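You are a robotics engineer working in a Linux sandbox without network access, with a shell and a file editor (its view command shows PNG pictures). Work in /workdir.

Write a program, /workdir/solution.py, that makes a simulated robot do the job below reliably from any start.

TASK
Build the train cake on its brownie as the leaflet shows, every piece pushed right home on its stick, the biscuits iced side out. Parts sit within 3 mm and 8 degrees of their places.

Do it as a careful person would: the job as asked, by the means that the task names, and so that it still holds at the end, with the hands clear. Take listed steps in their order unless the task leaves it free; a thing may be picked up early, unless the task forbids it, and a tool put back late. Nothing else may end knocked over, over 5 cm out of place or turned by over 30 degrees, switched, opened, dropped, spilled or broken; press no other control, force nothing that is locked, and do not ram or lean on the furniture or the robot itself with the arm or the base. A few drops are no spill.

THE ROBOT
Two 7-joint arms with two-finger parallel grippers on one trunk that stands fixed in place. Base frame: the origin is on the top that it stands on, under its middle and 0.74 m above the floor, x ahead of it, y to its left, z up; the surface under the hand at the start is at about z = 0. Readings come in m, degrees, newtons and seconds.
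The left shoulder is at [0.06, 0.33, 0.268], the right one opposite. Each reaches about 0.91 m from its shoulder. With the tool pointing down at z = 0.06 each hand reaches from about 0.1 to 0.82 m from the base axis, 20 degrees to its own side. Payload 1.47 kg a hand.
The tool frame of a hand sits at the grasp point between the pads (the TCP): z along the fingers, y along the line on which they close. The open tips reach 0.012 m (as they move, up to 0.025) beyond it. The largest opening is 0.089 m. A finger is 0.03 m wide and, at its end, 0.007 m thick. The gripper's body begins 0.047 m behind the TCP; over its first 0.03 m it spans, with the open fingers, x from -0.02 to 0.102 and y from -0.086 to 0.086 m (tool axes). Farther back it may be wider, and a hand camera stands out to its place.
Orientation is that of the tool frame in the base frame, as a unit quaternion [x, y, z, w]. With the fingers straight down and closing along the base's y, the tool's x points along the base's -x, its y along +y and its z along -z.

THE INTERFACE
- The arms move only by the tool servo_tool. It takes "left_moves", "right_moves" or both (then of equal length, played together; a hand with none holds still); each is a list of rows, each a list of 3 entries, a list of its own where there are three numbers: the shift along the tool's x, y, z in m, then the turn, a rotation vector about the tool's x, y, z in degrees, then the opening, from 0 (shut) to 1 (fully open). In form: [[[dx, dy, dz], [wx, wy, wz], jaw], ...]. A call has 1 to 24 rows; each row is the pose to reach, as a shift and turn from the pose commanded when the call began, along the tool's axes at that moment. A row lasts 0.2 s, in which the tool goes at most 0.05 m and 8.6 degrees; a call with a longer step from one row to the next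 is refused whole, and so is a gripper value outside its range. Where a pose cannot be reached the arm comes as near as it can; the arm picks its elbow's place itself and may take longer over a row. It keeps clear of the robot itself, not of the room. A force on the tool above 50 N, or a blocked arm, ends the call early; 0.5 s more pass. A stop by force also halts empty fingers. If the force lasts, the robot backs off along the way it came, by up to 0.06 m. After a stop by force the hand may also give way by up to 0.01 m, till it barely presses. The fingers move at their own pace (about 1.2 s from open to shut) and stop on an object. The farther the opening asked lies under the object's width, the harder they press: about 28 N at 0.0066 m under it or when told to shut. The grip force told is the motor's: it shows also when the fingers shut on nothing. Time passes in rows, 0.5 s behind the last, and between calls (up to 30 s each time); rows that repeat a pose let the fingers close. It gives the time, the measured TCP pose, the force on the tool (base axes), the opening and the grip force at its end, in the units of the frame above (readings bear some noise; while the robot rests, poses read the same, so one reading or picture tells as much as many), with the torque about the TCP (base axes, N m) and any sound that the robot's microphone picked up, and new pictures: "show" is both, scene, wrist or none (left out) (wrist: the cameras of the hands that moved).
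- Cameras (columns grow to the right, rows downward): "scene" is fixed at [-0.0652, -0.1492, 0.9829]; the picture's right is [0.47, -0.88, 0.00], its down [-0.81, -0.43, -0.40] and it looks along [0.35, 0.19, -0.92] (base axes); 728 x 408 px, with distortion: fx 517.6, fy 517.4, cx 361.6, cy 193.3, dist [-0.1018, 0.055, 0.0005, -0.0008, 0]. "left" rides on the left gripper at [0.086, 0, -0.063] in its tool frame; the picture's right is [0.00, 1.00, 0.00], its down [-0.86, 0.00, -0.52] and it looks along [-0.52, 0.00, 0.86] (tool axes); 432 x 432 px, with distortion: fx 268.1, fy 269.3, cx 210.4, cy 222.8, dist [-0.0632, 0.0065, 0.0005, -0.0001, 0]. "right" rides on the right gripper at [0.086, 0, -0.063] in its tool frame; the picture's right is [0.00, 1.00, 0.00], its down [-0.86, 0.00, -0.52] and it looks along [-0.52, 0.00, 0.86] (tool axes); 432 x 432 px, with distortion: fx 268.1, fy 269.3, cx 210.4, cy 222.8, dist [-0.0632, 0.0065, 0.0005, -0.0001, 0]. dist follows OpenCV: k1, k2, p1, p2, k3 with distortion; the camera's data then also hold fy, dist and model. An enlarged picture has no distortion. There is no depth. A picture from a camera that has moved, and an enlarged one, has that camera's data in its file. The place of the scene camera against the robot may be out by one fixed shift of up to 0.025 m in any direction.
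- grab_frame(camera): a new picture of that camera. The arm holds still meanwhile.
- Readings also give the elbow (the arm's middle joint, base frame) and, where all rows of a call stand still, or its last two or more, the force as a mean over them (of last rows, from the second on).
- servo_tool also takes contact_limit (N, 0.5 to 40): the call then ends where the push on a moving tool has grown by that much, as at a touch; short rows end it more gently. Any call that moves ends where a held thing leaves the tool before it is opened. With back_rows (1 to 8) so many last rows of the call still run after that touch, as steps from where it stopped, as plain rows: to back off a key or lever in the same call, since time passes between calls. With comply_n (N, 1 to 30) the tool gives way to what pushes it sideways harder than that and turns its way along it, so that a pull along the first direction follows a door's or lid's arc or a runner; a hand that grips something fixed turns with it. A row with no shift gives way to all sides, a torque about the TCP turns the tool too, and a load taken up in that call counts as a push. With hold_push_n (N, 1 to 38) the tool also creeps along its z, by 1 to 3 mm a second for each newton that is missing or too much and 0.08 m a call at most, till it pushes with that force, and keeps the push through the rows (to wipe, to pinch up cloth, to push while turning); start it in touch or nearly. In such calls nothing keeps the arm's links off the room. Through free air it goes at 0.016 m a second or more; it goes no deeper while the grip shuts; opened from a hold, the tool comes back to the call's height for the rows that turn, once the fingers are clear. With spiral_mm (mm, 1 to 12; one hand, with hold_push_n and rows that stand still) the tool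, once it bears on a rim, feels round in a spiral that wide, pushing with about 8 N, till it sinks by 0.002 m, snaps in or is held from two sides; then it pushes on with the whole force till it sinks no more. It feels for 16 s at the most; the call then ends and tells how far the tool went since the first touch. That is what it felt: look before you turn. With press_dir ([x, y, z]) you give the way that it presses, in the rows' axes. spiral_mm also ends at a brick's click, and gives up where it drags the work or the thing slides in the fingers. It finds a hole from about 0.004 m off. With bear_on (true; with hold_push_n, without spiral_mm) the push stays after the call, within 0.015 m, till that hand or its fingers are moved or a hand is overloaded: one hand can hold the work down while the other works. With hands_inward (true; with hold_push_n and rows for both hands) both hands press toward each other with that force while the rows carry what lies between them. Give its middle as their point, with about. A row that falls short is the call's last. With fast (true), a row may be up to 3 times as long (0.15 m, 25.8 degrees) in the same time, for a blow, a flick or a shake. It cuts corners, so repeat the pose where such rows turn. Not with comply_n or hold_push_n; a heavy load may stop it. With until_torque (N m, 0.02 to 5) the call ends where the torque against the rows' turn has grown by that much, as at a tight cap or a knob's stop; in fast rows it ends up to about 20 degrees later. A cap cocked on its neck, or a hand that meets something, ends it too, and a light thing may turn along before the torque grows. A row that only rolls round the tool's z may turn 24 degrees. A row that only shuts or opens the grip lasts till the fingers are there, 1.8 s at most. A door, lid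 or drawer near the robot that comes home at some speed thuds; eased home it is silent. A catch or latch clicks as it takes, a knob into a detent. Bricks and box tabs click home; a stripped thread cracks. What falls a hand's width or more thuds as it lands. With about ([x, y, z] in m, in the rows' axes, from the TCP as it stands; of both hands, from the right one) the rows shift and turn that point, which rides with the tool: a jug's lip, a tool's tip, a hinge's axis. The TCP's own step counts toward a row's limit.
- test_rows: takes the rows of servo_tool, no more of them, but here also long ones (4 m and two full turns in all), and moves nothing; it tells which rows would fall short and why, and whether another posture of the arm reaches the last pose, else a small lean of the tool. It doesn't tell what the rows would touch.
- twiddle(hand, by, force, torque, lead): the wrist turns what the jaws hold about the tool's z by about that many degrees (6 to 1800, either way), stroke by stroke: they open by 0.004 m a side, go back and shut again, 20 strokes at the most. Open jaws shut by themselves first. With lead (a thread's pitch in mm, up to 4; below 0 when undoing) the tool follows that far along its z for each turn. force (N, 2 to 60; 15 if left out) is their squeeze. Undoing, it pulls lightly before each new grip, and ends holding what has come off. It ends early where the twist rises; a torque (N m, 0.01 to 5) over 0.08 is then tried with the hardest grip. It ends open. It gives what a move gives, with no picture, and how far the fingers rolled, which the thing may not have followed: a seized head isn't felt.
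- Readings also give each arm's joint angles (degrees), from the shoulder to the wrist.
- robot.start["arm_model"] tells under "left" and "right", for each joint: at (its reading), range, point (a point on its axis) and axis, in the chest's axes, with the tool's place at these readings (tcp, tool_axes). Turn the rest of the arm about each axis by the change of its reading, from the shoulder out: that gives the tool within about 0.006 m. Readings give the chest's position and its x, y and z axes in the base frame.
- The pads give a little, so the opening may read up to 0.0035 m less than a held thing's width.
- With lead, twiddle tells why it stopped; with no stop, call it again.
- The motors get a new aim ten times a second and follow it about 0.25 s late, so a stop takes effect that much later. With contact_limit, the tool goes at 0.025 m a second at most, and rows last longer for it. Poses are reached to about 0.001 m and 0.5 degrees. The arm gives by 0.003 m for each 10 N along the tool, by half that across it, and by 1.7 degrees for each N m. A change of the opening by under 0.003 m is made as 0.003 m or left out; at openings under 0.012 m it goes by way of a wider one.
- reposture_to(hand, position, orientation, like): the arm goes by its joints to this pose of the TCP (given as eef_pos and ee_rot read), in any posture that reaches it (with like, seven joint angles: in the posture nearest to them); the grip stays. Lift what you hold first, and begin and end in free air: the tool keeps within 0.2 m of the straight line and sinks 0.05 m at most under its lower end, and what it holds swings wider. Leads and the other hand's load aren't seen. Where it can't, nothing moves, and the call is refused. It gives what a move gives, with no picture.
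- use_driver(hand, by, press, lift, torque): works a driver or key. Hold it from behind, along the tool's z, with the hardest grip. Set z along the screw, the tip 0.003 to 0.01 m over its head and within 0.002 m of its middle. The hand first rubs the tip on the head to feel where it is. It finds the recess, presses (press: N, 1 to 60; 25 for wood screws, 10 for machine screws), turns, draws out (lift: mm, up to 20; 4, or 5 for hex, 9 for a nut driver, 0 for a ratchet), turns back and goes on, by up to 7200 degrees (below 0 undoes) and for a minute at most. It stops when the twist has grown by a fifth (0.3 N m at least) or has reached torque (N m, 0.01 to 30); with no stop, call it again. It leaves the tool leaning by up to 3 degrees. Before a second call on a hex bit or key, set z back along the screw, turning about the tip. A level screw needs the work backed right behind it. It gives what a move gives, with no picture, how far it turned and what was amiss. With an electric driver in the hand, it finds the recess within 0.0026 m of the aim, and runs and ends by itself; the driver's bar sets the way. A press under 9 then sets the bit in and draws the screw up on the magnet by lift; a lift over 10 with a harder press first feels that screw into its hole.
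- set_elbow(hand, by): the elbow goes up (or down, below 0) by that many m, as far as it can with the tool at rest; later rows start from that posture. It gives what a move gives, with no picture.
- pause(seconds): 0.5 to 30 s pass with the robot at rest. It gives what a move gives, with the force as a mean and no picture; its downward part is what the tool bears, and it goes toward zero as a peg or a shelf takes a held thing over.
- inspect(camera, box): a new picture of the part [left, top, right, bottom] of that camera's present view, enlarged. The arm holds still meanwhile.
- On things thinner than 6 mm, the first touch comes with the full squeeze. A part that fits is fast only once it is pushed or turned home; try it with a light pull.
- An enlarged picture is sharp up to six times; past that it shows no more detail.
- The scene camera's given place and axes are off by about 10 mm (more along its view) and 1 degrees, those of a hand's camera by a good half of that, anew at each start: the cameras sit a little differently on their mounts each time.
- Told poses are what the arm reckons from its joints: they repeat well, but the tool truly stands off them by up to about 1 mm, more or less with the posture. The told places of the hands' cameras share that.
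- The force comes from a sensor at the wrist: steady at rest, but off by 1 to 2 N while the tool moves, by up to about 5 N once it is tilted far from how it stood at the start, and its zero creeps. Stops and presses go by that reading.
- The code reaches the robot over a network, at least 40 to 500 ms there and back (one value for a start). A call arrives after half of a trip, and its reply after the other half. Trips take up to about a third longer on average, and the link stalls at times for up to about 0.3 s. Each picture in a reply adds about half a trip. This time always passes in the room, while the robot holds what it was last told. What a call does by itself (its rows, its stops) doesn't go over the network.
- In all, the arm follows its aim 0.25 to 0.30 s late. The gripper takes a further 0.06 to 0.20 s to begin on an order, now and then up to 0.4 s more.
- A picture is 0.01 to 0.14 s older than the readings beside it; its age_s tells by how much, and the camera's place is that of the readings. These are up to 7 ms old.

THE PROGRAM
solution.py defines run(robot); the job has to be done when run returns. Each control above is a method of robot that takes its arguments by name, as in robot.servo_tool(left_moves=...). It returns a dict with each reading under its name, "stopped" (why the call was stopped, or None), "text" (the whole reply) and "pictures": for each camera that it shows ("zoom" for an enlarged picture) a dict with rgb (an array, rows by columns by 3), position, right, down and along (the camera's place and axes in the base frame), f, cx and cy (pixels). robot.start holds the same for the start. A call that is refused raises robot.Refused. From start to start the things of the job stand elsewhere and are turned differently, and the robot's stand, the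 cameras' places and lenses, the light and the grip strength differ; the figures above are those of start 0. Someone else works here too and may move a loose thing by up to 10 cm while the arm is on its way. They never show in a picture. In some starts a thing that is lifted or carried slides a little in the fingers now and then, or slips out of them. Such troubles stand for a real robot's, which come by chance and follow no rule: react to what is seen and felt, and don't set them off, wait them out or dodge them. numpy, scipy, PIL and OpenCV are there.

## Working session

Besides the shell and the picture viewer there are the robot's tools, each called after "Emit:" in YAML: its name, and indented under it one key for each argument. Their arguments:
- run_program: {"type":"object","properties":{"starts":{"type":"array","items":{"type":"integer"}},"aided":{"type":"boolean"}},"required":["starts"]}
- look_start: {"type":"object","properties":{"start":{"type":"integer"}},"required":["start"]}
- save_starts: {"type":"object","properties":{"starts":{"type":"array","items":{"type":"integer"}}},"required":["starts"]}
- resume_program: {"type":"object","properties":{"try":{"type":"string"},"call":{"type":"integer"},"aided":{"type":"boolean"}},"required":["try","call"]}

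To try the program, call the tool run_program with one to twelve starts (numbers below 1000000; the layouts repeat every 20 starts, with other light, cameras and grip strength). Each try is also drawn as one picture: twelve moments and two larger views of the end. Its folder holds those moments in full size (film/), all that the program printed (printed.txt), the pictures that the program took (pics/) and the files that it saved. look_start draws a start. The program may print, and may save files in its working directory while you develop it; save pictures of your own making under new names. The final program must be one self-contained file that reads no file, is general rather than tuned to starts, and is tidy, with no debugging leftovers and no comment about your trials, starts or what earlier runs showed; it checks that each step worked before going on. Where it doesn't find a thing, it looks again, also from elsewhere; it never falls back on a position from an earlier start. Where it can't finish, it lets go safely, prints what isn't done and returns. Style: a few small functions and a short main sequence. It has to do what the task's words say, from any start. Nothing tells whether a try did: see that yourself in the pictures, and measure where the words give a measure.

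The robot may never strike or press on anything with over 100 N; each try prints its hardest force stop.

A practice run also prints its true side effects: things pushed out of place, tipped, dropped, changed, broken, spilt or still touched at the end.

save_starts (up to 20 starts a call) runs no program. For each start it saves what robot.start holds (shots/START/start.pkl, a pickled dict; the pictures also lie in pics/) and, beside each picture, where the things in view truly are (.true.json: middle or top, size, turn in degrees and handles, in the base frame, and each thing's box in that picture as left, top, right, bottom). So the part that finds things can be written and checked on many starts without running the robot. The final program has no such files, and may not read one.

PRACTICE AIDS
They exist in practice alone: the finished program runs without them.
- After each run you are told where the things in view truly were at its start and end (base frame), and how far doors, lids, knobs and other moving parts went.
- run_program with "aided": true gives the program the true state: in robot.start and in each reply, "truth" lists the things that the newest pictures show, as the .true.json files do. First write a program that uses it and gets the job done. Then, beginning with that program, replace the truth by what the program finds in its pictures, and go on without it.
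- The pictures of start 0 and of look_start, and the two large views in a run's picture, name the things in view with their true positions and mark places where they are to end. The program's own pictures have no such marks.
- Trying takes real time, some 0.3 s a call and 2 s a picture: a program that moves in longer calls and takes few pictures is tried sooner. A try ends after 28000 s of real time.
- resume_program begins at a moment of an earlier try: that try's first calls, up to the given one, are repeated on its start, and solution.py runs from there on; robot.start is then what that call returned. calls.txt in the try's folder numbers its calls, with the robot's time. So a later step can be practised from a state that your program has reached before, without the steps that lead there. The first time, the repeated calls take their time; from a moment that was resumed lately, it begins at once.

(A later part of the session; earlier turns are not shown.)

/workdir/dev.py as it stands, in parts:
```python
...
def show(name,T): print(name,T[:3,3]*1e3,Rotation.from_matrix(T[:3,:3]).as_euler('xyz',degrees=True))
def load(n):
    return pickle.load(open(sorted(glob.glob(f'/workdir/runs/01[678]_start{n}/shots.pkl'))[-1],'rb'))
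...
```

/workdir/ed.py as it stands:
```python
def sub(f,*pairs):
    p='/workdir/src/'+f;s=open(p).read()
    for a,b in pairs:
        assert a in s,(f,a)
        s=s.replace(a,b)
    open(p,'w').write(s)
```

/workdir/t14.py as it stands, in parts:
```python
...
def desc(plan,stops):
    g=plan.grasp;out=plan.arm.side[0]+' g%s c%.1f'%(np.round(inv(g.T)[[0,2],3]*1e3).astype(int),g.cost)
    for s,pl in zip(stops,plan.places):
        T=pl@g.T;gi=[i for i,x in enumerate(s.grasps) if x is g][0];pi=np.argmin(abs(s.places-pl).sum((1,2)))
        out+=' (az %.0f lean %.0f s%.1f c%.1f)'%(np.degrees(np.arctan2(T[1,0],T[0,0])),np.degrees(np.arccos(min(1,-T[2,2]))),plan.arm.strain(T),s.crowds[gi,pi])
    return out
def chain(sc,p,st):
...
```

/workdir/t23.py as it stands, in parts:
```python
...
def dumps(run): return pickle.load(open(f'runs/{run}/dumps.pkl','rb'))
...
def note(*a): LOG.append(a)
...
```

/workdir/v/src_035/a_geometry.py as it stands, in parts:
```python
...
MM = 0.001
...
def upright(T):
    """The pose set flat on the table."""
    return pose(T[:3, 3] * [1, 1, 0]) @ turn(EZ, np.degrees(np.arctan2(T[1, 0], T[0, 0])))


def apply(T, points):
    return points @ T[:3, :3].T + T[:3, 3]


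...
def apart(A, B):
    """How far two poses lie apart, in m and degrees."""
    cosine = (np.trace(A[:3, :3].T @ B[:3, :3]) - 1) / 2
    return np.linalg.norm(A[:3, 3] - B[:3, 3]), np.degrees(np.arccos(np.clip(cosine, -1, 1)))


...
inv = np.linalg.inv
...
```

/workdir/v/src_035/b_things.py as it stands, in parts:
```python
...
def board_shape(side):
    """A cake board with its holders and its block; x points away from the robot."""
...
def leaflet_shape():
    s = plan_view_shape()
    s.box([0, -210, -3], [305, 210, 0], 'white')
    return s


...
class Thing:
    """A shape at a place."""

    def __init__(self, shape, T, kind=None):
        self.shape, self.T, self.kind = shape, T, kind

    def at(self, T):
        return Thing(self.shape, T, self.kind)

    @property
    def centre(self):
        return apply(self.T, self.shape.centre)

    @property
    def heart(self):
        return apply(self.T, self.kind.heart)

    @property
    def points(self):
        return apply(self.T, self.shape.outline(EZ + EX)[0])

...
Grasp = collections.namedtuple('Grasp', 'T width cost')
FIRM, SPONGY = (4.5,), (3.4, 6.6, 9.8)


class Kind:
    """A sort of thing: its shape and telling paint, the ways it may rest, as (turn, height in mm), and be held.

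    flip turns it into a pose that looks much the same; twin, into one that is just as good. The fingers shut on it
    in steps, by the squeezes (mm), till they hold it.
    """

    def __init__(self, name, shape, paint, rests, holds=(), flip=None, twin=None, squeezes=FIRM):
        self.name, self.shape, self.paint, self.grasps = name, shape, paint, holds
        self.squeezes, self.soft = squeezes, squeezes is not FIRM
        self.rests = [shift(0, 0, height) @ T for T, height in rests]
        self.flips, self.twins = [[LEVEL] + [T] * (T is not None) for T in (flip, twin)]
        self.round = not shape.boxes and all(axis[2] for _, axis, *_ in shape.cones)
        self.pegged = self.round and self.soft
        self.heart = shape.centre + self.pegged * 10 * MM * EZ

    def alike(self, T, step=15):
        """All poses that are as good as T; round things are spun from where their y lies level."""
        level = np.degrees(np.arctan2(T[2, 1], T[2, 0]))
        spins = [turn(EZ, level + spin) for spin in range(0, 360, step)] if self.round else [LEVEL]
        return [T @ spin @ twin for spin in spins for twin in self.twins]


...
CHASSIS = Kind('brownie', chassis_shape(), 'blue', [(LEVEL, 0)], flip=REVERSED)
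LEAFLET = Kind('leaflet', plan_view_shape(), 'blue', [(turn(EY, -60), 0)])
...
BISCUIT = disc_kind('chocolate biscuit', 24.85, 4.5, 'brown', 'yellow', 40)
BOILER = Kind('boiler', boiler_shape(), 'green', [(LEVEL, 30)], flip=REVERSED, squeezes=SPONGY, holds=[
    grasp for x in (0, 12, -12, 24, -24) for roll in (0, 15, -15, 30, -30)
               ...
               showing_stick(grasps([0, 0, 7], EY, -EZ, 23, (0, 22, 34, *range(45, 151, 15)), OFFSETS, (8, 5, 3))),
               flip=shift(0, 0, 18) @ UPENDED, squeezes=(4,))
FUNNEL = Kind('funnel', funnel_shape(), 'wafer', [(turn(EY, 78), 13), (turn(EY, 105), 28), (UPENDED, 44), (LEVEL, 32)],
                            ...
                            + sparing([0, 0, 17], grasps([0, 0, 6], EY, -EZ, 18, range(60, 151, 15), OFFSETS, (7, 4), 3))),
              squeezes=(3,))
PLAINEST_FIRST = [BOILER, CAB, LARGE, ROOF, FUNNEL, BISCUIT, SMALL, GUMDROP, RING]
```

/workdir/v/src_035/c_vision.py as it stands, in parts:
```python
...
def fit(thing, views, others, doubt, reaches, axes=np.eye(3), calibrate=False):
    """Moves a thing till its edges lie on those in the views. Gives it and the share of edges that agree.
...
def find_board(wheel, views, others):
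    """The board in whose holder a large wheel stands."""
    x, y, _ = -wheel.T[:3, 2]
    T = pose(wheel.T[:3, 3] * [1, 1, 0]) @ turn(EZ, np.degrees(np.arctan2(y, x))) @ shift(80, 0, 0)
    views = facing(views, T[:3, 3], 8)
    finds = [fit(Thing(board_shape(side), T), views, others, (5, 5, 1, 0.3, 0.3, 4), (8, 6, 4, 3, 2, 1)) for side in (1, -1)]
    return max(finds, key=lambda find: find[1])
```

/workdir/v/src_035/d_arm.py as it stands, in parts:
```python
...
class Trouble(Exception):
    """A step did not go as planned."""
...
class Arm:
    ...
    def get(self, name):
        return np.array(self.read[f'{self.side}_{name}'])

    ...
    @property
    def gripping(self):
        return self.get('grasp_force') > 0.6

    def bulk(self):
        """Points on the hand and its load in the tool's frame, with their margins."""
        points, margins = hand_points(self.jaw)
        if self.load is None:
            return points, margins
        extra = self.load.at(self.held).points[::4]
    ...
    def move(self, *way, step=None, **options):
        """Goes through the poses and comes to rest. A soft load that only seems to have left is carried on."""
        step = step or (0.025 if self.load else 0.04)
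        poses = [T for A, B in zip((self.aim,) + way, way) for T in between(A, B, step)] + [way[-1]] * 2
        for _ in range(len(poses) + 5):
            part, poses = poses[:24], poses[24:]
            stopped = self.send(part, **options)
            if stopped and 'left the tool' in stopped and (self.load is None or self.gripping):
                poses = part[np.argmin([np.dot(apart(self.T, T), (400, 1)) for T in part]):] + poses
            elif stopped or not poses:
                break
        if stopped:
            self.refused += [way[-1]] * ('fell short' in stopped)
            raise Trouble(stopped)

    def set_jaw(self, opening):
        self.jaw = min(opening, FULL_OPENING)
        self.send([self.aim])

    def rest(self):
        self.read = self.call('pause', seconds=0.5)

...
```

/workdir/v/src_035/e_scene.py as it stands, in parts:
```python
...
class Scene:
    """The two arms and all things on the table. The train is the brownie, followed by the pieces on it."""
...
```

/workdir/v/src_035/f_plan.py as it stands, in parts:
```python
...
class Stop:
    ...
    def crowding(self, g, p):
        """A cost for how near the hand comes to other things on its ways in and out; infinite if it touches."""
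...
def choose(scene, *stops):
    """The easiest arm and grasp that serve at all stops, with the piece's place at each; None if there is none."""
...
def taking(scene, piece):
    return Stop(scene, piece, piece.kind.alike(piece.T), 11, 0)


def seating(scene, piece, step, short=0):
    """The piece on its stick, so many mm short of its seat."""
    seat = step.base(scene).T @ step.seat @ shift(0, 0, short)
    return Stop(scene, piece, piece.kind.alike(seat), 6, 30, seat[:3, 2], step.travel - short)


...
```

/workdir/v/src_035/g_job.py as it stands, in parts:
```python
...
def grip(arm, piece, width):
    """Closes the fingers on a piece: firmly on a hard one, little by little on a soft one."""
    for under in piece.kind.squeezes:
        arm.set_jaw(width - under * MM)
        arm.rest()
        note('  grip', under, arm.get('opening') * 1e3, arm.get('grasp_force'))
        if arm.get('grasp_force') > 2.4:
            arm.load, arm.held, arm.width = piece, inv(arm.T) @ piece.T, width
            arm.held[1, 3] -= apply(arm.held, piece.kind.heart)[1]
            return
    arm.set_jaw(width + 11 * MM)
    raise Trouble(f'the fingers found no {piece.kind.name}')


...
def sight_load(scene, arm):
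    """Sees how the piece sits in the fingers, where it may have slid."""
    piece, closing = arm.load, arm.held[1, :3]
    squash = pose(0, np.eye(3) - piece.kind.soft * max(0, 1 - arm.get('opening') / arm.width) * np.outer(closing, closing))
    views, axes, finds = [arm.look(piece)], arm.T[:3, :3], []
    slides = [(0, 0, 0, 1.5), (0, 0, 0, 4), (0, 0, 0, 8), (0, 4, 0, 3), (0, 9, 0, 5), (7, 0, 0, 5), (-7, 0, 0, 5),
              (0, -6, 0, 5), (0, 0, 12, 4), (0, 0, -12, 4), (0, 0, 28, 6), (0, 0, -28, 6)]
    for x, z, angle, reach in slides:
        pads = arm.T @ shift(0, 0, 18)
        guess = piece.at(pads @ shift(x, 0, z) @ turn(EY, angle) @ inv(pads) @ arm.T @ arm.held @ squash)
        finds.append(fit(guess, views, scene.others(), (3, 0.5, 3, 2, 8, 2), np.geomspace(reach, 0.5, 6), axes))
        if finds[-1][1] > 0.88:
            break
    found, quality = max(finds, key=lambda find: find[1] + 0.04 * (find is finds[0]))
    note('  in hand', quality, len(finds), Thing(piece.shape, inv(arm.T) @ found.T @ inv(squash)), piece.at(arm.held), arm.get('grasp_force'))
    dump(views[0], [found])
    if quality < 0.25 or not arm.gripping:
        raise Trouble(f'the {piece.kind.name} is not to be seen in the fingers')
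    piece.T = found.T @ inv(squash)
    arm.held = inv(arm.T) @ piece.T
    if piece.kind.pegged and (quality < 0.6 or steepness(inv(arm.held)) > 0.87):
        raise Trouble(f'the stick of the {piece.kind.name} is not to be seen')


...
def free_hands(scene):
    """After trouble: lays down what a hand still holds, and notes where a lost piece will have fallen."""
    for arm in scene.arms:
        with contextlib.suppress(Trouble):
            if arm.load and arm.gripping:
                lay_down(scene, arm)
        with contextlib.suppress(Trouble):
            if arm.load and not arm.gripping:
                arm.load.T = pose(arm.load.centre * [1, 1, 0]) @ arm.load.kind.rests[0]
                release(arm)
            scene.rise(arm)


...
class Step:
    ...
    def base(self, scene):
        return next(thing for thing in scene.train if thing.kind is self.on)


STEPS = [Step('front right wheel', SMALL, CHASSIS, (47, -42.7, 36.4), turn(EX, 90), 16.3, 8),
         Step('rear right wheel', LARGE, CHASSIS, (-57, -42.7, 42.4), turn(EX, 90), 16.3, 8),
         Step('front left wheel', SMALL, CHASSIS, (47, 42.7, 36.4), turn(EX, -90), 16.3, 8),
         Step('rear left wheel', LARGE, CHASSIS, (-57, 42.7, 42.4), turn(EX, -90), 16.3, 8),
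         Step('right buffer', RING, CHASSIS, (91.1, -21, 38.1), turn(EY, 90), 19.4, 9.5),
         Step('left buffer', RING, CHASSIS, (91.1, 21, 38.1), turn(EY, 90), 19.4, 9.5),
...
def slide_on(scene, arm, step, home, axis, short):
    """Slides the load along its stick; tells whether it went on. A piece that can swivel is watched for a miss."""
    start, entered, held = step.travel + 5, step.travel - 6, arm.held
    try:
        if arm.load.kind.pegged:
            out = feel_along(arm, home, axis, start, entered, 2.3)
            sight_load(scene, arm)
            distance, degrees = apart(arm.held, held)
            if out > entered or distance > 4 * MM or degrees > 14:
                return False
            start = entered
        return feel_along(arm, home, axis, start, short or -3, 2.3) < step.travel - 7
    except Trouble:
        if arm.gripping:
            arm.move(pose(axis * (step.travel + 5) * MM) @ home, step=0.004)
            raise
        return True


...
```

```bash
cd /workdir && for s in 54 48; do echo $s; grep EXP runs/036_start$s/log.txt | cut -c10-| sed 's/boiler/B/;s/right/R/;s/left/L/'; done
```

```text
54
cab R a [47.0] 1.7s 47.7/2.2 47.7/1.8 47.7/1.9
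cab R a [47.0] 1.5s 47.7/3.4 47.7/3.2 47.7/2.5
cab R a [47.0] 1.5s 47.7/2.4 47.7/2.6 47.7/2.3
cab R a [47.0] 1.7s 47.7/2.4 47.7/2.5 47.7/2.5
cab R a [47.0] 2.3s 50.8/1.1 47.7/2.4 47.7/1.6
cab R b [45.0] 1.7s 44.3/5.0 44.3/5.5 44.3/4.8
cab R b [45.0] 2.6s 45.9/5.1 45.3/2.4 45.3/2.7
cab R b [45.0] 1.5s 44.0/5.0 44.0/4.9 44.0/4.5
cab R b [45.0] 1.6s 45.9/2.3 46.5/3.3 46.5/3.3
cab R b [45.0] 1.6s 44.0/4.2 44.0/4.5 44.0/4.6
cab R c [54.0] 1.4s 53.9/0.0 [45.0] 1.5s 45.9/3.1 45.9/2.7 45.9/3.4
cab R c [54.0] 1.3s 53.9/0.0 [45.0] 1.5s 45.9/3.0 45.9/3.1 45.9/3.2
cab R c [54.0] 1.3s 53.9/0.0 [45.0] 1.5s 44.3/4.0 44.3/3.5 44.3/3.9
cab R c [54.0] 1.3s 54.2/0.0 [45.0] 1.5s 44.0/4.4 44.0/4.3 44.0/4.3
cab R c [54.0] 1.3s 53.9/0.1 [45.0] 1.7s 45.9/2.8 45.9/2.2 45.9/2.9
cab R d [43.0] 2.1s 52.4/0.1 38.4/14.8 39.1/15.7
cab R d [43.0] 1.7s 41.5/5.2 41.5/4.8 41.5/4.7
cab R d [43.0] 1.7s 43.7/2.7 43.7/3.7 43.7/2.8
cab R d [43.0] 1.7s 44.0/3.0 44.0/3.3 44.0/3.0
cab R d [43.0] 1.7s 44.0/2.8 44.0/3.0 44.0/2.4
cab R e [48.6] 1.5s 48.7/0.7 48.7/0.2 48.7/0.0 [45.4] 1.9s 51.5/1.3 45.0/1.8 45.0/1.5
cab R e [48.6] 1.5s 48.7/0.6 48.7/0.6 48.7/0.4 [45.4] 1.6s 45.3/2.1 45.3/1.6 45.3/1.6
cab R e [48.6] 1.5s 49.3/0.1 49.3/0.0 49.3/0.0 [45.4] 1.7s 50.5/0.8 45.6/1.8 45.6/1.8
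cab R e [48.6] 1.5s 48.7/0.3 48.7/0.1 48.7/0.6 [45.4] 2.0s 45.6/2.8 45.6/1.3 45.6/1.9
cab R e [48.6] 1.5s 48.7/0.8 48.7/0.8 48.7/0.4 [45.4] 1.8s 54.2/0.8 45.9/1.6 45.9/1.8
B L a [49.0] 1.5s 49.6/2.0 49.6/2.0 49.6/2.0
B L a [49.0] 1.5s 49.3/1.3 49.3/2.2 49.3/1.1
B L a [49.0] 2.2s 48.0/2.5 48.4/2.5 48.4/2.9
B L a [49.0] 1.5s 49.6/1.6 49.6/1.7 49.6/1.5
B L a [49.0] 2.2s 49.9/6.1 48.7/1.6 48.7/1.6
B L b [47.0] 1.7s 47.7/2.8 47.7/2.7 47.7/2.7
B L b [47.0] 1.8s 47.7/2.5 47.7/2.9 47.7/2.6
B L b [47.0] 1.7s 47.7/2.9 47.7/2.4 47.7/2.6
B L b [47.0] 1.7s 47.7/1.9 47.7/2.7 47.7/2.6
B L b [47.0] 1.7s 47.7/2.2 47.7/2.8 47.7/2.8
B L c [56.0] 1.3s 56.4/0.1 [47.0] 1.5s 47.7/2.8 47.7/2.0 47.7/3.0
B L c [56.0] 1.3s 56.4/0.1 [47.0] 1.5s 47.7/2.6 47.7/2.9 47.7/3.2
B L c [56.0] 1.5s 55.5/0.0 [47.0] 1.5s 47.7/2.6 47.7/2.5 47.7/2.4
B L c [56.0] 1.4s 56.4/0.1 [47.0] 1.5s 47.7/2.3 47.7/2.3 47.7/2.7
B L c [56.0] 1.5s 56.4/0.1 [47.0] 1.5s 47.7/2.7 47.7/2.4 47.7/2.5
B L d [45.0] 2.6s 46.5/5.9 45.3/2.9 45.3/2.8
B L d [45.0] 1.6s 44.0/3.2 44.0/3.6 44.0/3.2
B L d [45.0] 1.7s 45.9/2.4 45.9/2.3 45.9/1.2
B L d [45.0] 1.5s 45.6/2.7 45.9/2.1 45.9/2.2
B L d [45.0] 1.7s 45.6/2.0 45.6/2.3 45.6/2.1
B L e [50.6] 1.5s 50.8/0.8 50.8/0.7 50.8/0.7 [47.4] 1.5s 46.5/1.3 46.5/2.0 46.5/1.5
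B L e [50.6] 1.3s 50.5/0.5 50.5/0.6 50.5/0.9 [47.4] 1.3s 46.5/1.7 46.5/2.2 46.5/2.0
B L e [50.6] 1.5s 50.5/0.1 50.5/0.6 50.5/0.1 [47.4] 1.5s 46.5/2.0 46.5/1.8 46.5/2.5
B L e [50.6] 1.6s 51.2/0.0 51.2/0.1 51.2/0.3 [47.4] 1.6s 47.7/0.8 47.7/1.3 47.7/1.3
B L e [50.6] 1.5s 50.8/0.9 50.8/0.3 50.8/0.1 [47.4] 1.3s 46.5/1.5 46.5/2.3 46.5/1.5
48
cab R a [47.0] 1.2s 47.9/1.8 47.9/2.2 47.9/1.9
cab R a [47.0] 1.2s 47.9/2.1 47.9/2.0 47.9/2.4
cab R a [47.0] 1.2s 47.9/1.8 47.9/1.6 47.9/2.1
cab R a [47.0] 1.3s 47.9/2.0 47.9/2.2 47.9/1.7
cab R a [47.0] 1.2s 47.9/2.0 47.9/1.9 47.9/1.8
cab R b [45.0] 1.2s 46.4/3.5 46.4/3.3 46.4/2.6
cab R b [45.0] 1.9s 47.9/6.9 47.6/0.5 54.4/0.1
cab R b [45.0] 1.3s 46.1/2.7 46.1/2.2 46.1/2.1
cab R b [45.0] 1.2s 46.1/2.1 46.1/1.4 46.1/1.8
cab R b [45.0] 1.2s 46.1/2.3 46.1/2.0 46.1/2.0
cab R c [54.0] 1.2s 54.1/0.1 [45.0] 1.3s 46.1/2.5 46.1/2.0 46.1/2.3
cab R c [54.0] 1.0s 54.1/0.0 [45.0] 1.4s 46.1/2.4 46.1/2.3 46.1/2.2
cab R c [54.0] 1.2s 54.1/0.0 [45.0] 1.2s 46.1/2.2 46.1/2.3 46.1/2.3
cab R c [54.0] 1.2s 54.1/0.0 [45.0] 1.0s 46.1/2.1 46.1/1.6 46.1/2.3
cab R c [54.0] 1.2s 54.1/0.1 [45.0] 1.3s 46.1/1.4 46.1/1.3 46.1/1.8
cab R d [43.0] 1.5s 44.4/3.3 44.4/2.9 44.4/3.4
cab R d [43.0] 2.0s 45.6/0.1 43.2/0.1 44.0/1.8
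cab R d [43.0] 1.5s 44.0/2.5 44.0/2.3 44.0/2.1
cab R d [43.0] 1.7s 41.1/13.9 44.4/2.8 44.0/2.1
cab R d [43.0] 1.4s 44.0/1.7 44.0/1.5 44.0/1.8
cab R e [48.6] 1.2s 49.1/0.3 49.1/0.4 49.1/0.1 [45.4] 1.3s 45.6/1.3 45.6/2.0 45.6/2.0
cab R e [48.6] 1.3s 48.8/0.1 48.8/0.4 48.8/0.3 [45.4] 1.4s 44.9/2.0 44.9/1.6 44.9/1.5
cab R e [48.6] 1.2s 48.8/0.4 48.8/0.6 48.8/0.9 [45.4] 1.4s 45.2/1.1 45.6/1.7 45.2/1.9
cab R e [48.6] 1.3s 48.5/0.6 48.5/0.4 48.5/0.2 [45.4] 1.3s 49.6/0.1 46.1/1.8 46.1/1.6
cab R e [48.6] 1.2s 49.1/0.5 49.1/0.9 49.1/0.1 [45.4] 1.3s 45.2/1.3 45.6/1.2 45.6/1.8
B L a [49.0] 1.2s 50.0/1.4 50.0/1.8 50.0/2.0
B L a [49.0] 1.4s 50.0/2.2 50.0/1.9 50.0/2.0
B L a [49.0] 1.3s 50.0/2.1 50.0/1.2 50.0/1.9
B L a [49.0] 1.2s 49.6/1.7 49.6/2.0 49.6/2.1
B L a [49.0] 1.2s 49.6/2.9 49.6/1.9 49.6/1.6
B L b [47.0] 1.4s 44.9/15.0 47.6/2.0 47.6/3.1
B L b [47.0] 1.2s 47.9/3.4 47.9/2.6 47.9/2.6
B L b [47.0] 1.5s 48.5/2.5 48.5/2.7 48.5/2.7
B L b [47.0] 1.2s 47.3/4.1 49.1/7.8 50.0/0.1
B L b [47.0] 1.7s 47.9/0.1 47.3/2.0 51.2/2.8
B L c [56.0] 1.2s 55.9/0.1 [47.0] 1.2s 48.5/2.7 48.5/3.0 48.5/2.4
B L c [56.0] 1.2s 55.9/0.1 [47.0] 1.2s 46.4/9.4 48.5/5.8 49.6/1.1
B L c [56.0] 1.4s 56.4/0.1 [47.0] 1.2s 46.4/4.6 46.4/4.3 46.4/4.4
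B L c [56.0] 1.2s 56.4/0.4 [47.0] 1.7s 44.9/0.1 47.6/2.8 50.0/6.4
B L c [56.0] 1.0s 56.4/0.1 [47.0] 1.2s 46.4/4.1 46.4/4.1 46.4/4.6
B L d [45.0] 1.8s 46.4/4.3 46.4/4.9 46.4/4.7
B L d [45.0] 1.7s 46.1/4.5 46.4/4.4 46.4/4.5
B L d [45.0] 2.0s 46.4/4.2 46.4/4.7 46.4/4.4
B L d [45.0] 1.7s 46.1/7.1 46.7/6.1 46.4/4.1
B L d [45.0] 1.8s 46.4/2.5 46.1/5.2 46.4/4.4
B L e [50.6] 1.0s 50.8/1.6 50.3/1.3 50.3/1.3 [47.4] 1.5s 50.0/0.0 47.6/2.3 47.6/2.4
B L e [50.6] 1.2s 51.2/1.4 51.2/0.9 51.2/1.1 [47.4] 1.0s 46.1/12.3 48.8/4.7 55.9/0.5
B L e [50.6] 1.2s 51.2/1.0 51.2/0.7 51.2/0.5 [47.4] 1.0s 45.6/14.3 47.9/4.3 50.0/5.7
B L e [50.6] 1.2s 50.8/1.1 50.8/1.0 50.8/0.9 [47.4] 1.6s 56.8/0.0 48.8/1.7 48.8/1.7
B L e [50.6] 1.2s 50.8/0.9 50.8/1.1 50.8/0.5 [47.4] 1.9s 54.1/0.9 46.1/0.1 48.5/2.2
```

```bash
cd /workdir && for s in 46 37; do echo $s; grep EXP runs/036_start$s/log.txt | cut -c10-| sed 's/boiler/B/;s/right/R/;s/left/L/' | grep ' [abd] \['; done
```

```text
46
cab R a [47.0] 1.5s 46.5/2.6 46.5/2.7 46.5/2.9
cab R a [47.0] 1.5s 45.5/2.7 45.5/2.9 45.5/2.3
cab R a [47.0] 1.2s 47.6/2.1 47.3/2.0 47.3/1.5
cab R a [47.0] 1.5s 45.5/2.4 45.5/2.6 45.5/2.8
cab R a [47.0] 1.2s 47.3/2.3 47.3/2.0 47.3/2.4
cab R b [45.0] 2.2s 46.5/1.6 45.5/6.6 45.1/1.7
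cab R b [45.0] 1.5s 43.7/3.9 43.7/3.7 43.7/3.9
cab R b [45.0] 1.3s 45.1/2.2 45.5/2.3 45.5/2.6
cab R b [45.0] 1.4s 44.1/3.5 44.1/3.9 44.1/3.5
cab R b [45.0] 1.5s 44.1/3.1 44.1/2.5 44.1/2.4
cab R d [43.0] 1.5s 43.7/3.2 43.7/2.9 43.7/2.7
cab R d [43.0] 1.4s 43.7/2.8 43.7/2.9 43.7/2.9
cab R d [43.0] 1.5s 44.1/2.4 44.1/3.0 44.1/3.5
cab R d [43.0] 1.5s 44.1/3.1 44.1/3.4 44.1/3.1
cab R d [43.0] 1.5s 41.6/4.9 41.6/5.1 41.6/4.5
B L a [49.0] 1.5s 47.6/3.1 47.6/2.7 47.6/3.2
B L a [49.0] 1.6s 47.9/3.3 47.9/2.7 47.9/2.9
B L a [49.0] 1.5s 49.7/2.2 49.7/1.4 49.7/1.5
B L a [49.0] 1.3s 49.7/1.8 49.7/2.2 49.7/2.0
B L a [49.0] 1.5s 47.9/2.9 47.9/2.7 47.9/2.8
B L b [47.0] 1.5s 47.9/2.7 47.9/2.9 47.9/3.3
B L b [47.0] 1.5s 46.5/4.8 46.5/5.3 46.5/4.7
B L b [47.0] 2.0s 50.8/0.0 56.7/0.3 46.5/3.5
B L b [47.0] 1.5s 45.8/3.9 45.8/3.6 45.8/4.0
B L b [47.0] 1.3s 47.6/2.5 47.6/1.5 47.6/1.8
B L d [45.0] 1.9s 49.3/2.5 47.3/10.1 44.1/4.5
B L d [45.0] 1.5s 45.8/2.8 45.8/3.0 45.8/2.6
B L d [45.0] 1.3s 45.8/2.7 45.8/2.2 45.8/2.7
B L d [45.0] 1.2s 45.8/2.3 45.8/2.9 45.8/3.2
B L d [45.0] 1.5s 45.8/2.6 45.8/2.7 45.8/2.6
37
cab R a [47.0] 1.5s 47.6/1.9 47.6/2.4 47.6/2.2
cab R a [47.0] 1.4s 47.6/2.4 47.6/2.7 47.6/2.0
cab R a [47.0] 1.4s 47.6/2.2 47.6/2.4 47.6/2.2
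cab R a [47.0] 2.2s 47.9/2.1 47.6/2.1 47.6/1.7
cab R a [47.0] 1.4s 47.6/3.2 47.6/2.8 47.6/2.8
cab R b [45.0] 1.7s 45.2/3.8 45.2/3.7 45.2/3.4
cab R b [45.0] 1.4s 46.4/4.1 46.4/3.2 46.4/3.3
cab R b [45.0] 1.6s 45.2/4.3 45.2/4.6 45.2/4.3
cab R b [45.0] 1.5s 46.4/2.8 46.4/3.1 46.1/3.1
cab R b [45.0] 1.6s 46.4/2.8 46.4/3.4 46.4/3.7
cab R d [43.0] 1.7s 44.9/3.7 44.9/4.2 44.9/4.0
cab R d [43.0] 1.5s 44.4/5.1 44.4/4.8 44.4/4.6
cab R d [43.0] 2.2s 44.0/5.2 44.0/5.5 44.0/5.7
cab R d [43.0] 1.7s 44.9/4.7 44.9/4.6 44.9/4.3
cab R d [43.0] 1.4s 44.4/5.0 44.4/5.1 44.4/4.4
B L a [49.0] 1.4s 49.6/1.3 49.6/1.5 49.6/1.6
B L a [49.0] 1.4s 49.1/2.4 49.1/1.9 49.1/1.6
B L a [49.0] 1.6s 49.6/1.4 49.6/1.0 49.6/1.9
B L a [49.0] 1.6s 49.1/1.4 49.1/2.1 49.1/1.8
B L a [49.0] 1.5s 49.6/2.0 49.6/1.4 49.6/1.5
B L b [47.0] 1.8s 47.3/2.3 47.3/3.0 47.3/2.8
B L b [47.0] 1.6s 47.9/2.1 47.9/2.3 47.9/2.2
B L b [47.0] 1.4s 47.9/2.6 47.9/2.3 47.9/2.8
B L b [47.0] 1.5s 47.9/1.9 47.9/2.9 47.9/3.0
B L b [47.0] 1.5s 47.6/3.0 47.6/2.5 47.6/2.3
B L d [45.0] 1.5s 46.1/3.0 46.1/2.9 46.1/3.1
B L d [45.0] 1.6s 46.1/2.8 46.4/3.5 46.4/3.2
B L d [45.0] 1.7s 46.4/3.0 46.4/2.6 46.4/2.7
B L d [45.0] 1.6s 46.4/3.1 46.4/3.0 46.4/2.7
B L d [45.0] 2.2s 44.4/0.1 45.6/4.1 45.6/4.2
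```

```bash
cd /workdir && python - <<'E'
from ed import sub
sub('b_things.py',("FIRM, SPONGY = (4.5,), (3.4, 6.6, 9.8)\n",""),
("""    flip turns it into a pose that looks much the same; twin, into one that is just as good. The fingers shut on it
    in steps, by the squeezes (mm), till they hold it.""","""    flip turns it into a pose that looks much the same; twin, into one that is just as good. A soft thing is
    squeezed by just so many mm as hold it without a dent."""),
("twin=None, squeezes=FIRM):","twin=None, squeeze=None):"),
("self.squeezes, self.soft = squeezes, squeezes is not FIRM","self.squeeze, self.soft = squeeze or 4.5, squeeze is not None"),
("squeezes=SPONGY","squeeze=4.8"),("squeezes=(4,)","squeeze=4"),("squeezes=(3,)","squeeze=3"))
sub('d_arm.py',("""    @property
    def gripping(self):
        return self.get('grasp_force') > 0.6
""","""    def gripping(self):
        \"\"\"Whether the fingers press on something. A light grip may not show in every reading.\"\"\"
        for _ in range(4):
            if self.get('grasp_force') > 0.6:
                return True
            self.rest()
        return False
"""),("or self.gripping)","or self.gripping())"))
sub('g_job.py',('''    """Closes the fingers on a piece: firmly on a hard one, little by little on a soft one."""
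    for under in piece.kind.squeezes:
        arm.set_jaw(width - under * MM)
        arm.rest()
        note('  grip', under, arm.get('opening') * 1e3, arm.get('grasp_force'))
        if arm.get('grasp_force') > 2.4:
            arm.load, arm.held, arm.width = piece, inv(arm.T) @ piece.T, width
            arm.held[1, 3] -= apply(arm.held, piece.kind.heart)[1]
            return
    arm.set_jaw(width + 11 * MM)
    raise Trouble(f'the fingers found no {piece.kind.name}')
''','''    """Closes the fingers on a piece, which they bring to their middle."""
    arm.set_jaw(width - piece.kind.squeeze * MM)
    arm.rest()
    note('  grip', piece.kind.squeeze, arm.get('opening') * 1e3, arm.get('grasp_force'))
    if not arm.gripping():
        arm.set_jaw(width + 11 * MM)
        raise Trouble(f'the fingers found no {piece.kind.name}')
    arm.load, arm.held, arm.width = piece, inv(arm.T) @ piece.T, width
    arm.held[1, 3] -= apply(arm.held, piece.kind.heart)[1]
'''),("not arm.gripping:","not arm.gripping():"),("and arm.gripping:","and arm.gripping():"),("if arm.gripping:","if arm.gripping():"))
E
grep -n "gripping" src/*.py
sed -n '/===== roof/,$p' runs/035_start68/log.txt | grep -v 'out \|flips\|confirm brow\|base ' | cut -c1-190 | head -60; cat t14.py
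```

```text
src/d_arm.py:52:    def gripping(self):
src/d_arm.py:133:            if stopped and 'left the tool' in stopped and (self.load is None or self.gripping()):
src/g_job.py:8:    if not arm.gripping():
src/g_job.py:77:    if quality < 0.25 or not arm.gripping():
src/g_job.py:135:            if arm.load and arm.gripping():
src/g_job.py:138:            if arm.load and not arm.gripping():
src/g_job.py:232:        if arm.gripping():
1394 ===== roof 688.80 807.70
1404   recheck roof 0.87 @[345.8 -334.0 18.8] d<[-1.0 0.0 -2.0] [-1.3 0.4 -0.3]>
1404   confirm roof 0.66 @[345.7 -334.2 18.0] d<[-0.0 -0.4 -0.8] [-1.2 -0.6 0.4]>
1404   confirm gumdrop 0.78 @[349.9 -413.8 32.6] d<[-1.2 1.8 -1.1] [-0.6 -0.5 0.1]>
1407 plan right 2.42 grasp 0.70 strain [0.2 0.1] crowd [1.4 0.0] checks 158 <[345.8 -334.0 30.5] az 86 lean 0 to 129> <[316.0 -86.0 146.4] az -0 lean 0 to -78>
1412   confirm roof 0.97 @[345.7 -333.9 20.2] d<[-0.2 0.2 1.4] [0.5 0.0 -0.0]>
1415   confirm roof 0.88 @[345.9 -333.6 18.9] d<[0.1 0.4 0.1] [0.3 -0.0 -0.0]>
     (d079)
1420   grip 4.50 69.60 12.50
1425   in hand 0.86 12 @[-0.9 -0.6 12.4] d<[-0.4 -0.6 0.4] [-0.1 -0.8 0.0]> 12.60
     (d080)
1425 plan right 0.16 grasp 0 strain [0.1] crowd [0.0] checks 2 <[316.6 -86.6 147.0] az -0 lean 1 to -159>
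1428 TROUBLE stopped in row 9 (right hand): the held thing left the tool; the commanded pose is now the measured one
1446   recheck roof 0.84 @[333.6 -334.0 18.6] d<[-9.5 -20.6 1.6] [-0.4 0.3 90.7]>
1447   confirm roof 0.66 @[333.8 -334.1 18.1] d<[0.2 0.0 -0.5] [0.5 0.1 0.1]>
1447   confirm gumdrop 0.27 @[348.8 -415.3 34.0] d<[-2.3 0.3 0.3] [-0.1 -0.3 0.0]>
     (d081)
1457   recheck gumdrop 0.69 @[350.2 -414.8 31.0] d<[-1.0 0.8 -2.8] [0.4 -1.6 0.1]>
1459 plan right 2.78 grasp 0.70 strain [0.2 0.1] crowd [1.7 0.0] checks 162 <[333.6 -333.9 30.3] az -89 lean 0 to 96> <[316.0 -86.0 146.4] az -0 lean 0 to -78>
1462   confirm roof 0.97 @[333.6 -334.2 19.9] d<[0.0 -0.2 1.3] [-0.3 0.1 -0.0]>
1464   confirm roof 0.87 @[333.4 -334.0 18.5] d<[-0.1 0.1 -0.1] [0.3 0.2 0.0]>
     (d082)
1469   grip 4.50 69.60 13.20
1474   in hand 0.81 12 @[-0.1 0.7 12.8] d<[-0.0 0.6 0.6] [0.4 -0.5 -0.1]> 13.10
     (d083)
1475 plan right 0.14 grasp 0 strain [0.1] crowd [0.0] checks 2 <[316.0 -85.3 147.4] az -0 lean 0 to -142>
1477 TROUBLE stopped in row 7 (right hand): the held thing left the tool; the commanded pose is now the measured one
1494   recheck roof 0.87 @[339.5 -333.9 18.7] d<[6.9 0.1 1.7] [-0.1 0.1 94.2]>
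1494   confirm roof 0.67 @[339.1 -334.1 18.0] d<[-0.3 -0.3 -0.7] [-1.0 -0.4 0.2]>
1494   confirm gumdrop 0.89 @[350.2 -415.4 31.3] d<[-0.0 -0.6 0.4] [-0.1 -0.1 0.0]>
1496 plan right 2.57 grasp 0.70 strain [0.1 0.1] crowd [1.6 0.0] checks 162 <[339.5 -333.9 30.4] az -86 lean 0 to 104> <[316.0 -86.0 146.4] az -0 lean 0 to -78>
1499   confirm roof 0.97 @[339.6 -334.5 19.6] d<[0.1 -0.7 1.0] [-0.6 0.0 -0.0]>
1501   confirm roof 0.87 @[339.6 -334.3 18.4] d<[0.2 -0.3 -0.2] [-0.0 -0.0 0.0]>
     (d084)
1506   grip 4.50 69.60 12.80
1511   in hand 0.80 12 @[0.3 0.5 12.7] d<[-0.6 0.5 0.2] [0.1 -0.7 0.0]> 13.20
     (d085)
1512 plan right 0.14 grasp 0 strain [0.1] crowd [0.0] checks 2 <[315.5 -85.5 147.4] az 0 lean 1 to -147>
1522   in hand 0.84 12 @[-0.3 0.0 12.8] d<[-0.6 -0.5 0.1] [-0.1 -0.2 0.1]> 12.70
     (d086)
     (d087)
1528   in hand 0.80 12 @[0.0 -0.2 12.7] d<[0.3 -0.2 -0.1] [0.1 -0.0 0.0]> 12.30
     (d088)
     (d089)
1561   felt to -3
     (d090)
1568   seated roof 0.89 1 <[-0.6 -0.5 -0.3] [0.0 0.3 0.5]>
     (d091)
1568 ===== dome 895.90 961.40
1579   recheck gumdrop 0.66 @[350.1 -414.8 31.1] d<[-0.0 0.0 0.1] [-0.6 -0.3 0.3]>
1579   confirm gumdrop 0.69 @[350.1 -414.9 31.1] d<[0.0 -0.1 -0.0] [0.3 -0.2 -0.0]>
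1590 no plan 2 2520
1606 no plan 2 2571
1616 plan right 5.12 grasp 2.70 strain [1.1] crowd [1.3] checks 6 <[260.3 -84.7 135.5] az 169 lean 22 to 168>
1617 no plan 2 378
1617 no plan 2 29
1617 no plan 2 17
1617 no plan 2 6
1617 no plan 2 0
1617 no plan 2 0
"""planner chains from every rest: t14.py LAYOUT STEPINDEX [rests]"""
from dev import *
class R:
    start=pickle.load(open('/workdir/shots/0/start.pkl','rb'))
def scene(n,k):
    sc=Scene(R);sc.reaches=lambda *a:True
    TT=true_things(n);sc.train=[t for t in TT if t.kind is CHASSIS];sc.fixed+=[t for t in TT if t.kind in(None,LEAFLET)];sc.loose=[t for t in TT if t.kind not in(None,LEAFLET,CHASSIS)]
    if not any(t.kind is FUNNEL for t in sc.loose): sc.loose.append(Thing(FUNNEL.shape,shift(350,300,6)@FUNNEL.rests[0],FUNNEL))
    for st in STEPS[:k+1]:
        seat=st.base(sc).T@st.seat;p=min([t for t in sc.loose if t.kind is st.kind],key=lambda t:apart(t.T,seat)[0])
        if st is STEPS[k]: return sc,p,st
        p.T=seat;sc.loose.remove(p);sc.train.append(p)
def desc(plan,stops):
    g=plan.grasp;out=plan.arm.side[0]+' g%s c%.1f'%(np.round(inv(g.T)[[0,2],3]*1e3).astype(int),g.cost)
    for s,pl in zip(stops,plan.places):
        T=pl@g.T;gi=[i for i,x in enumerate(s.grasps) if x is g][0];pi=np.argmin(abs(s.places-pl).sum((1,2)))
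        out+=' (az %.0f lean %.0f s%.1f c%.1f)'%(np.degrees(np.arctan2(T[1,0],T[0,0])),np.degrees(np.arccos(min(1,-T[2,2]))),plan.arm.strain(T),s.crowds[gi,pi])
    return out
def chain(sc,p,st):
    out=[]
    for _ in range(3):
        start=taking(sc,p)
        for short in st.shorts:
            end=seating(sc,p,st,short)
            if plan:=choose(sc,start,end): return out+['SEAT short %g '%short+desc(plan,(start,end))]
        for (i,rest),yaws in itertools.product(enumerate(p.kind.rests),((90,-90),(60,120,-60,-120))):
            end=laying(sc,p,rest,yaws)
            if plan:=choose(sc,start,end): out.append('lay%d '%i+desc(plan,(start,end)));p.T=plan.places[1];break
        else: break
    return out+['FAIL']
if __name__=='__main__':
    n,k=int(sys.argv[1]),int(sys.argv[2])
    for i in (map(int,sys.argv[3:]) if len(sys.argv)>3 else range(len(STEPS[k].kind.rests))):
        for yaw in (20,130):
            sc,p,st=scene(n,k);t=time.time()
            if i>=0:
                rest=p.kind.rests[i];rest=pose([0,0,-p.at(rest).points[:,2].min()]-p.at(rest).centre*[1,1,0])@rest
                p.T=pose(roomy_spots(sc,p)[0])@turn(EZ,yaw)@rest
            elif yaw>20: continue
            print(n,st.name,'rest',i,'yaw',yaw,' -> '.join(chain(sc,p,st)),'%.0fs'%(time.time()-t),flush=True)
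```

```bash
cd /workdir && export OMP_NUM_THREADS=1 OPENBLAS_NUM_THREADS=1 && cat > t29.py <<'E'
"""planner on the scene of a dump: t29.py RUN DUMP STEP [x y z of the piece's centre]"""
from t14 import *
KINDS={k.name:k for k in PLAINEST_FIRST+[CHASSIS,LEAFLET]}
def from_dump(run,n,k):
    D=pickle.load(open(f'runs/{run}/dumps.pkl','rb'))[n];sc=Scene(R);sc.reaches=lambda *a:True;all_=[]
    for name,T in D['others']+D['things']:
        if name is None:
            if abs(T[2,2]-.5)<.1: sc.fixed.append(Thing(leaflet_shape(),T))
            elif T[:2,3].any(): sc.fixed.append(Thing(board_shape(1 if T[1,3]>0 else -1),T))
        else: all_.append(Thing(KINDS[name].shape,T,KINDS[name]))
    sc.train=[t for t in all_ if t.kind is CHASSIS];sc.loose=[t for t in all_ if t.kind is not CHASSIS]
    for st in STEPS[:k+1]:
        seat=st.base(sc).T@st.seat;p=min([t for t in sc.loose if t.kind is st.kind],key=lambda t:apart(t.T,seat)[0])
        if st is STEPS[k]: return sc,p,st
        sc.loose.remove(p);sc.train.append(p)
if __name__=='__main__':
    sc,p,st=from_dump(sys.argv[1],int(sys.argv[2]),int(sys.argv[3]));show('piece',p.T)
    for f in sc.fixed: show('fixed',f.T)
    s=taking(sc,p);pl=choose(sc,s);print('take',pl and desc(pl,[s]))
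    print(chain(sc,p,st))
E
python t29.py 035_start68 91 10; python t14.py 8 10 -1; python t29.py 035_start69 94 10
```

```text
piece [ 350.16 -414.81   30.87] [ -1.15   1.87 -13.36]
fixed [0. 0. 0.] [0. 0. 0.]
fixed [436.   -80.99   2.99] [ -0.43 -60.77  -0.68]
fixed [260.08 164.22   2.16] [-0.66  0.11  3.49]
fixed [ 281.99 -324.64    2.3 ] [ 0.08  0.12 -3.6 ]
take None
['FAIL']
piece [ 289.97 -209.32   18.64] [-179.61  -85.11  -89.22]
fixed [0. 0. 0.] [0. 0. 0.]
fixed [441.61  -0.95   2.35] [  0.09 -61.07  -0.49]
fixed [ 273.03 -230.4     0.18] [ 0.08  0.4  -5.98]
fixed [282.92 254.25   1.22] [ 0.24 -0.14 -7.14]
take r g[ 2 20] c0.8 (az 91 lean 5 s0.1 c0.4)
['lay0 r g[ 2 20] c0.8 (az 91 lean 5 s0.1 c0.4) (az 90 lean 3 s0.1 c0.0)', 'SEAT short 12 r g[ 0 27] c1.5 (az 90 lean 48 s4.1 c0.0) (az 152 lean 45 s3.6 c1.5)']Traceback (most recent call last):
  File "/workdir/t14.py", line 35, in <module>
    sc,p,st=scene(n,k);t=time.time()
            ~~~~~^^^^^
  File "/workdir/t14.py", line 10, in scene
    seat=st.base(sc).T@st.seat;p=min([t for t in sc.loose if t.kind is st.kind],key=lambda t:apart(t.T,seat)[0])
                                 ~~~^^^^^^^^^^^^^^^^^^^^^^^^^^^^^^^^^^^^^^^^^^^^^^^^^^^^^^^^^^^^^^^^^^^^^^^^^^^^
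ValueError: min() iterable argument is empty
```

```bash
cd /workdir && export OMP_NUM_THREADS=1 OPENBLAS_NUM_THREADS=1 && python - <<'E'
from ed import sub
sub('c_vision.py',("""    finds = [fit(Thing(board_shape(side), T), views, others, (5, 5, 1, 0.3, 0.3, 4), (8, 6, 4, 3, 2, 1)) for side in (1, -1)]
    return max(finds, key=lambda find: find[1])""","""    finds = [fit(Thing(board_shape(side), T), views, others, (5, 5, 1, 0.3, 0.3, 4), (8, 6, 4, 3, 2, 1)) for side in (1, -1)]
    board, quality = max(finds, key=lambda find: find[1])
    return board.at(upright(board.T)), quality"""))
E
sed -i 's/else -1),T))/else -1),upright(T)))/' t29.py
cat > t30.py <<'E'
from t29 import *
sc,p,st=from_dump(sys.argv[1],int(sys.argv[2]),int(sys.argv[3]));show('piece',p.T)
S=[taking(sc,p)]+[seating(sc,p,st,s) for s in st.shorts]
def best(s,g):
    strain=np.min([a.strain(s.poses[g]) for a in sc.arms],0)
    out=[]
    if np.isinf(strain).all(): return 'strain'
    if np.isinf(strain+np.maximum(s.crowds[g],0)).all(): return 'floor'
    for q in np.argsort(strain):
        if strain[q]<np.inf and s.crowds[g,q]<0:
            c=s.crowding(g,q)
            if c<np.inf: T=s.poses[g,q];out.append((c+strain[q],np.degrees(np.arctan2(T[1,0],T[0,0])),np.degrees(np.arccos(min(1,-T[2,2])))))
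    return 'crowd' if not out else '%d: c%.1f az%.0f l%.0f'%(len(out),*min(out))
for g,G in enumerate(p.kind.grasps):
    ang=np.degrees(np.arccos(-G.T[2,2]))
    if 30<ang<65:
        r=[best(s,g) for s in S]
        print('%.0f'%ang,np.round(apply(inv(G.T),np.array([0,0,.007]))[[0,2]]*1e3).astype(int),'c%.1f'%G.cost,' | '.join(r))
E
python t29.py 035_start68 91 10; python t30.py 035_start69 94 10
```

```text
piece [ 350.16 -414.81   30.87] [ -1.15   1.87 -13.36]
fixed [0. 0. 0.] [0. 0. 0.]
fixed [436.   -80.99   2.99] [ -0.43 -60.77  -0.68]
fixed [260.08 164.22   0.  ] [0.   0.   3.49]
fixed [ 281.99 -324.64    0.  ] [ 0.   0.  -3.6]
take r g[-5 29] c6.7 (az 33 lean 2 s0.1 c1.4)
['SEAT short 0 r g[-5 29] c6.7 (az 33 lean 2 s0.1 c1.4) (az 168 lean 0 s0.7 c0.6)']
piece [ 289.97 -209.32   18.64] [-179.61  -85.11  -89.22]
34 [ 0 17] c0.0 floor | crowd | 4: c2.7 az152 l34
34 [ 0 20] c0.7 floor | crowd | 6: c2.2 az152 l34
34 [ 0 22] c1.4 floor | crowd | 8: c2.2 az152 l34
34 [-5 17] c0.1 floor | crowd | crowd
34 [-5 20] c0.8 crowd | crowd | 5: c3.0 az152 l34
34 [-5 22] c1.5 crowd | crowd | 7: c2.4 az152 l34
34 [ 5 17] c0.1 floor | crowd | 4: c3.1 az152 l34
34 [ 5 20] c0.8 floor | crowd | 7: c2.5 az152 l34
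34 [ 5 22] c1.5 floor | crowd | 10: c2.3 az152 l34
34 [-9 17] c0.7 crowd | crowd | crowd
34 [-9 20] c1.4 crowd | crowd | 1: c4.5 az-118 l34
34 [-9 22] c2.1 crowd | crowd | 7: c3.6 az152 l34
34 [ 9 17] c0.7 floor | crowd | 5: c10.5 az-13 l34
34 [ 9 20] c1.4 floor | crowd | 6: c4.7 az152 l34
34 [ 9 22] c2.1 floor | 1: c4.6 az152 l34 | 12: c3.1 az152 l34
45 [ 0 17] c0.0 floor | crowd | 5: c4.6 az152 l45
45 [ 0 20] c0.7 floor | crowd | 7: c3.8 az152 l45
45 [ 0 22] c1.4 floor | crowd | 8: c3.7 az152 l45
45 [-5 17] c0.1 floor | crowd | crowd
45 [-5 20] c0.8 crowd | crowd | crowd
45 [-5 22] c1.5 crowd | crowd | 8: c5.0 az152 l45
45 [ 5 17] c0.1 floor | crowd | 2: c4.0 az152 l45
45 [ 5 20] c0.8 floor | crowd | 7: c3.6 az152 l45
45 [ 5 22] c1.5 floor | crowd | 8: c3.6 az152 l45
45 [-9 17] c0.7 crowd | crowd | crowd
45 [-9 20] c1.4 1: c5.9 az91 l50 | crowd | crowd
45 [-9 22] c2.1 1: c5.1 az91 l50 | crowd | crowd
45 [ 9 17] c0.7 floor | crowd | 1: c4.9 az152 l45
45 [ 9 20] c1.4 floor | crowd | 7: c3.7 az152 l45
45 [ 9 22] c2.1 floor | crowd | 8: c3.6 az152 l45
60 [ 0 17] c0.0 floor | crowd | 1: c15.9 az-148 l60
60 [ 0 20] c0.7 floor | crowd | 2: c7.0 az-148 l60
60 [ 0 22] c1.4 crowd | crowd | 3: c6.6 az-148 l60
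60 [-5 17] c0.1 floor | crowd | crowd
60 [-5 20] c0.8 crowd | crowd | crowd
60 [-5 22] c1.5 1: c4.0 az91 l35 | crowd | crowd
60 [ 5 17] c0.1 floor | crowd | 1: c6.4 az-148 l60
60 [ 5 20] c0.8 floor | crowd | 2: c6.2 az-148 l60
60 [ 5 22] c1.5 floor | crowd | 3: c6.1 az-148 l60
60 [-9 17] c0.7 crowd | crowd | crowd
60 [-9 20] c1.4 1: c3.4 az91 l35 | crowd | crowd
60 [-9 22] c2.1 1: c2.6 az91 l35 | crowd | crowd
60 [ 9 17] c0.7 floor | crowd | 1: c6.4 az-148 l60
60 [ 9 20] c1.4 floor | crowd | 2: c6.2 az-148 l60
60 [ 9 22] c2.1 floor | crowd | 3: c6.1 az-148 l60
```

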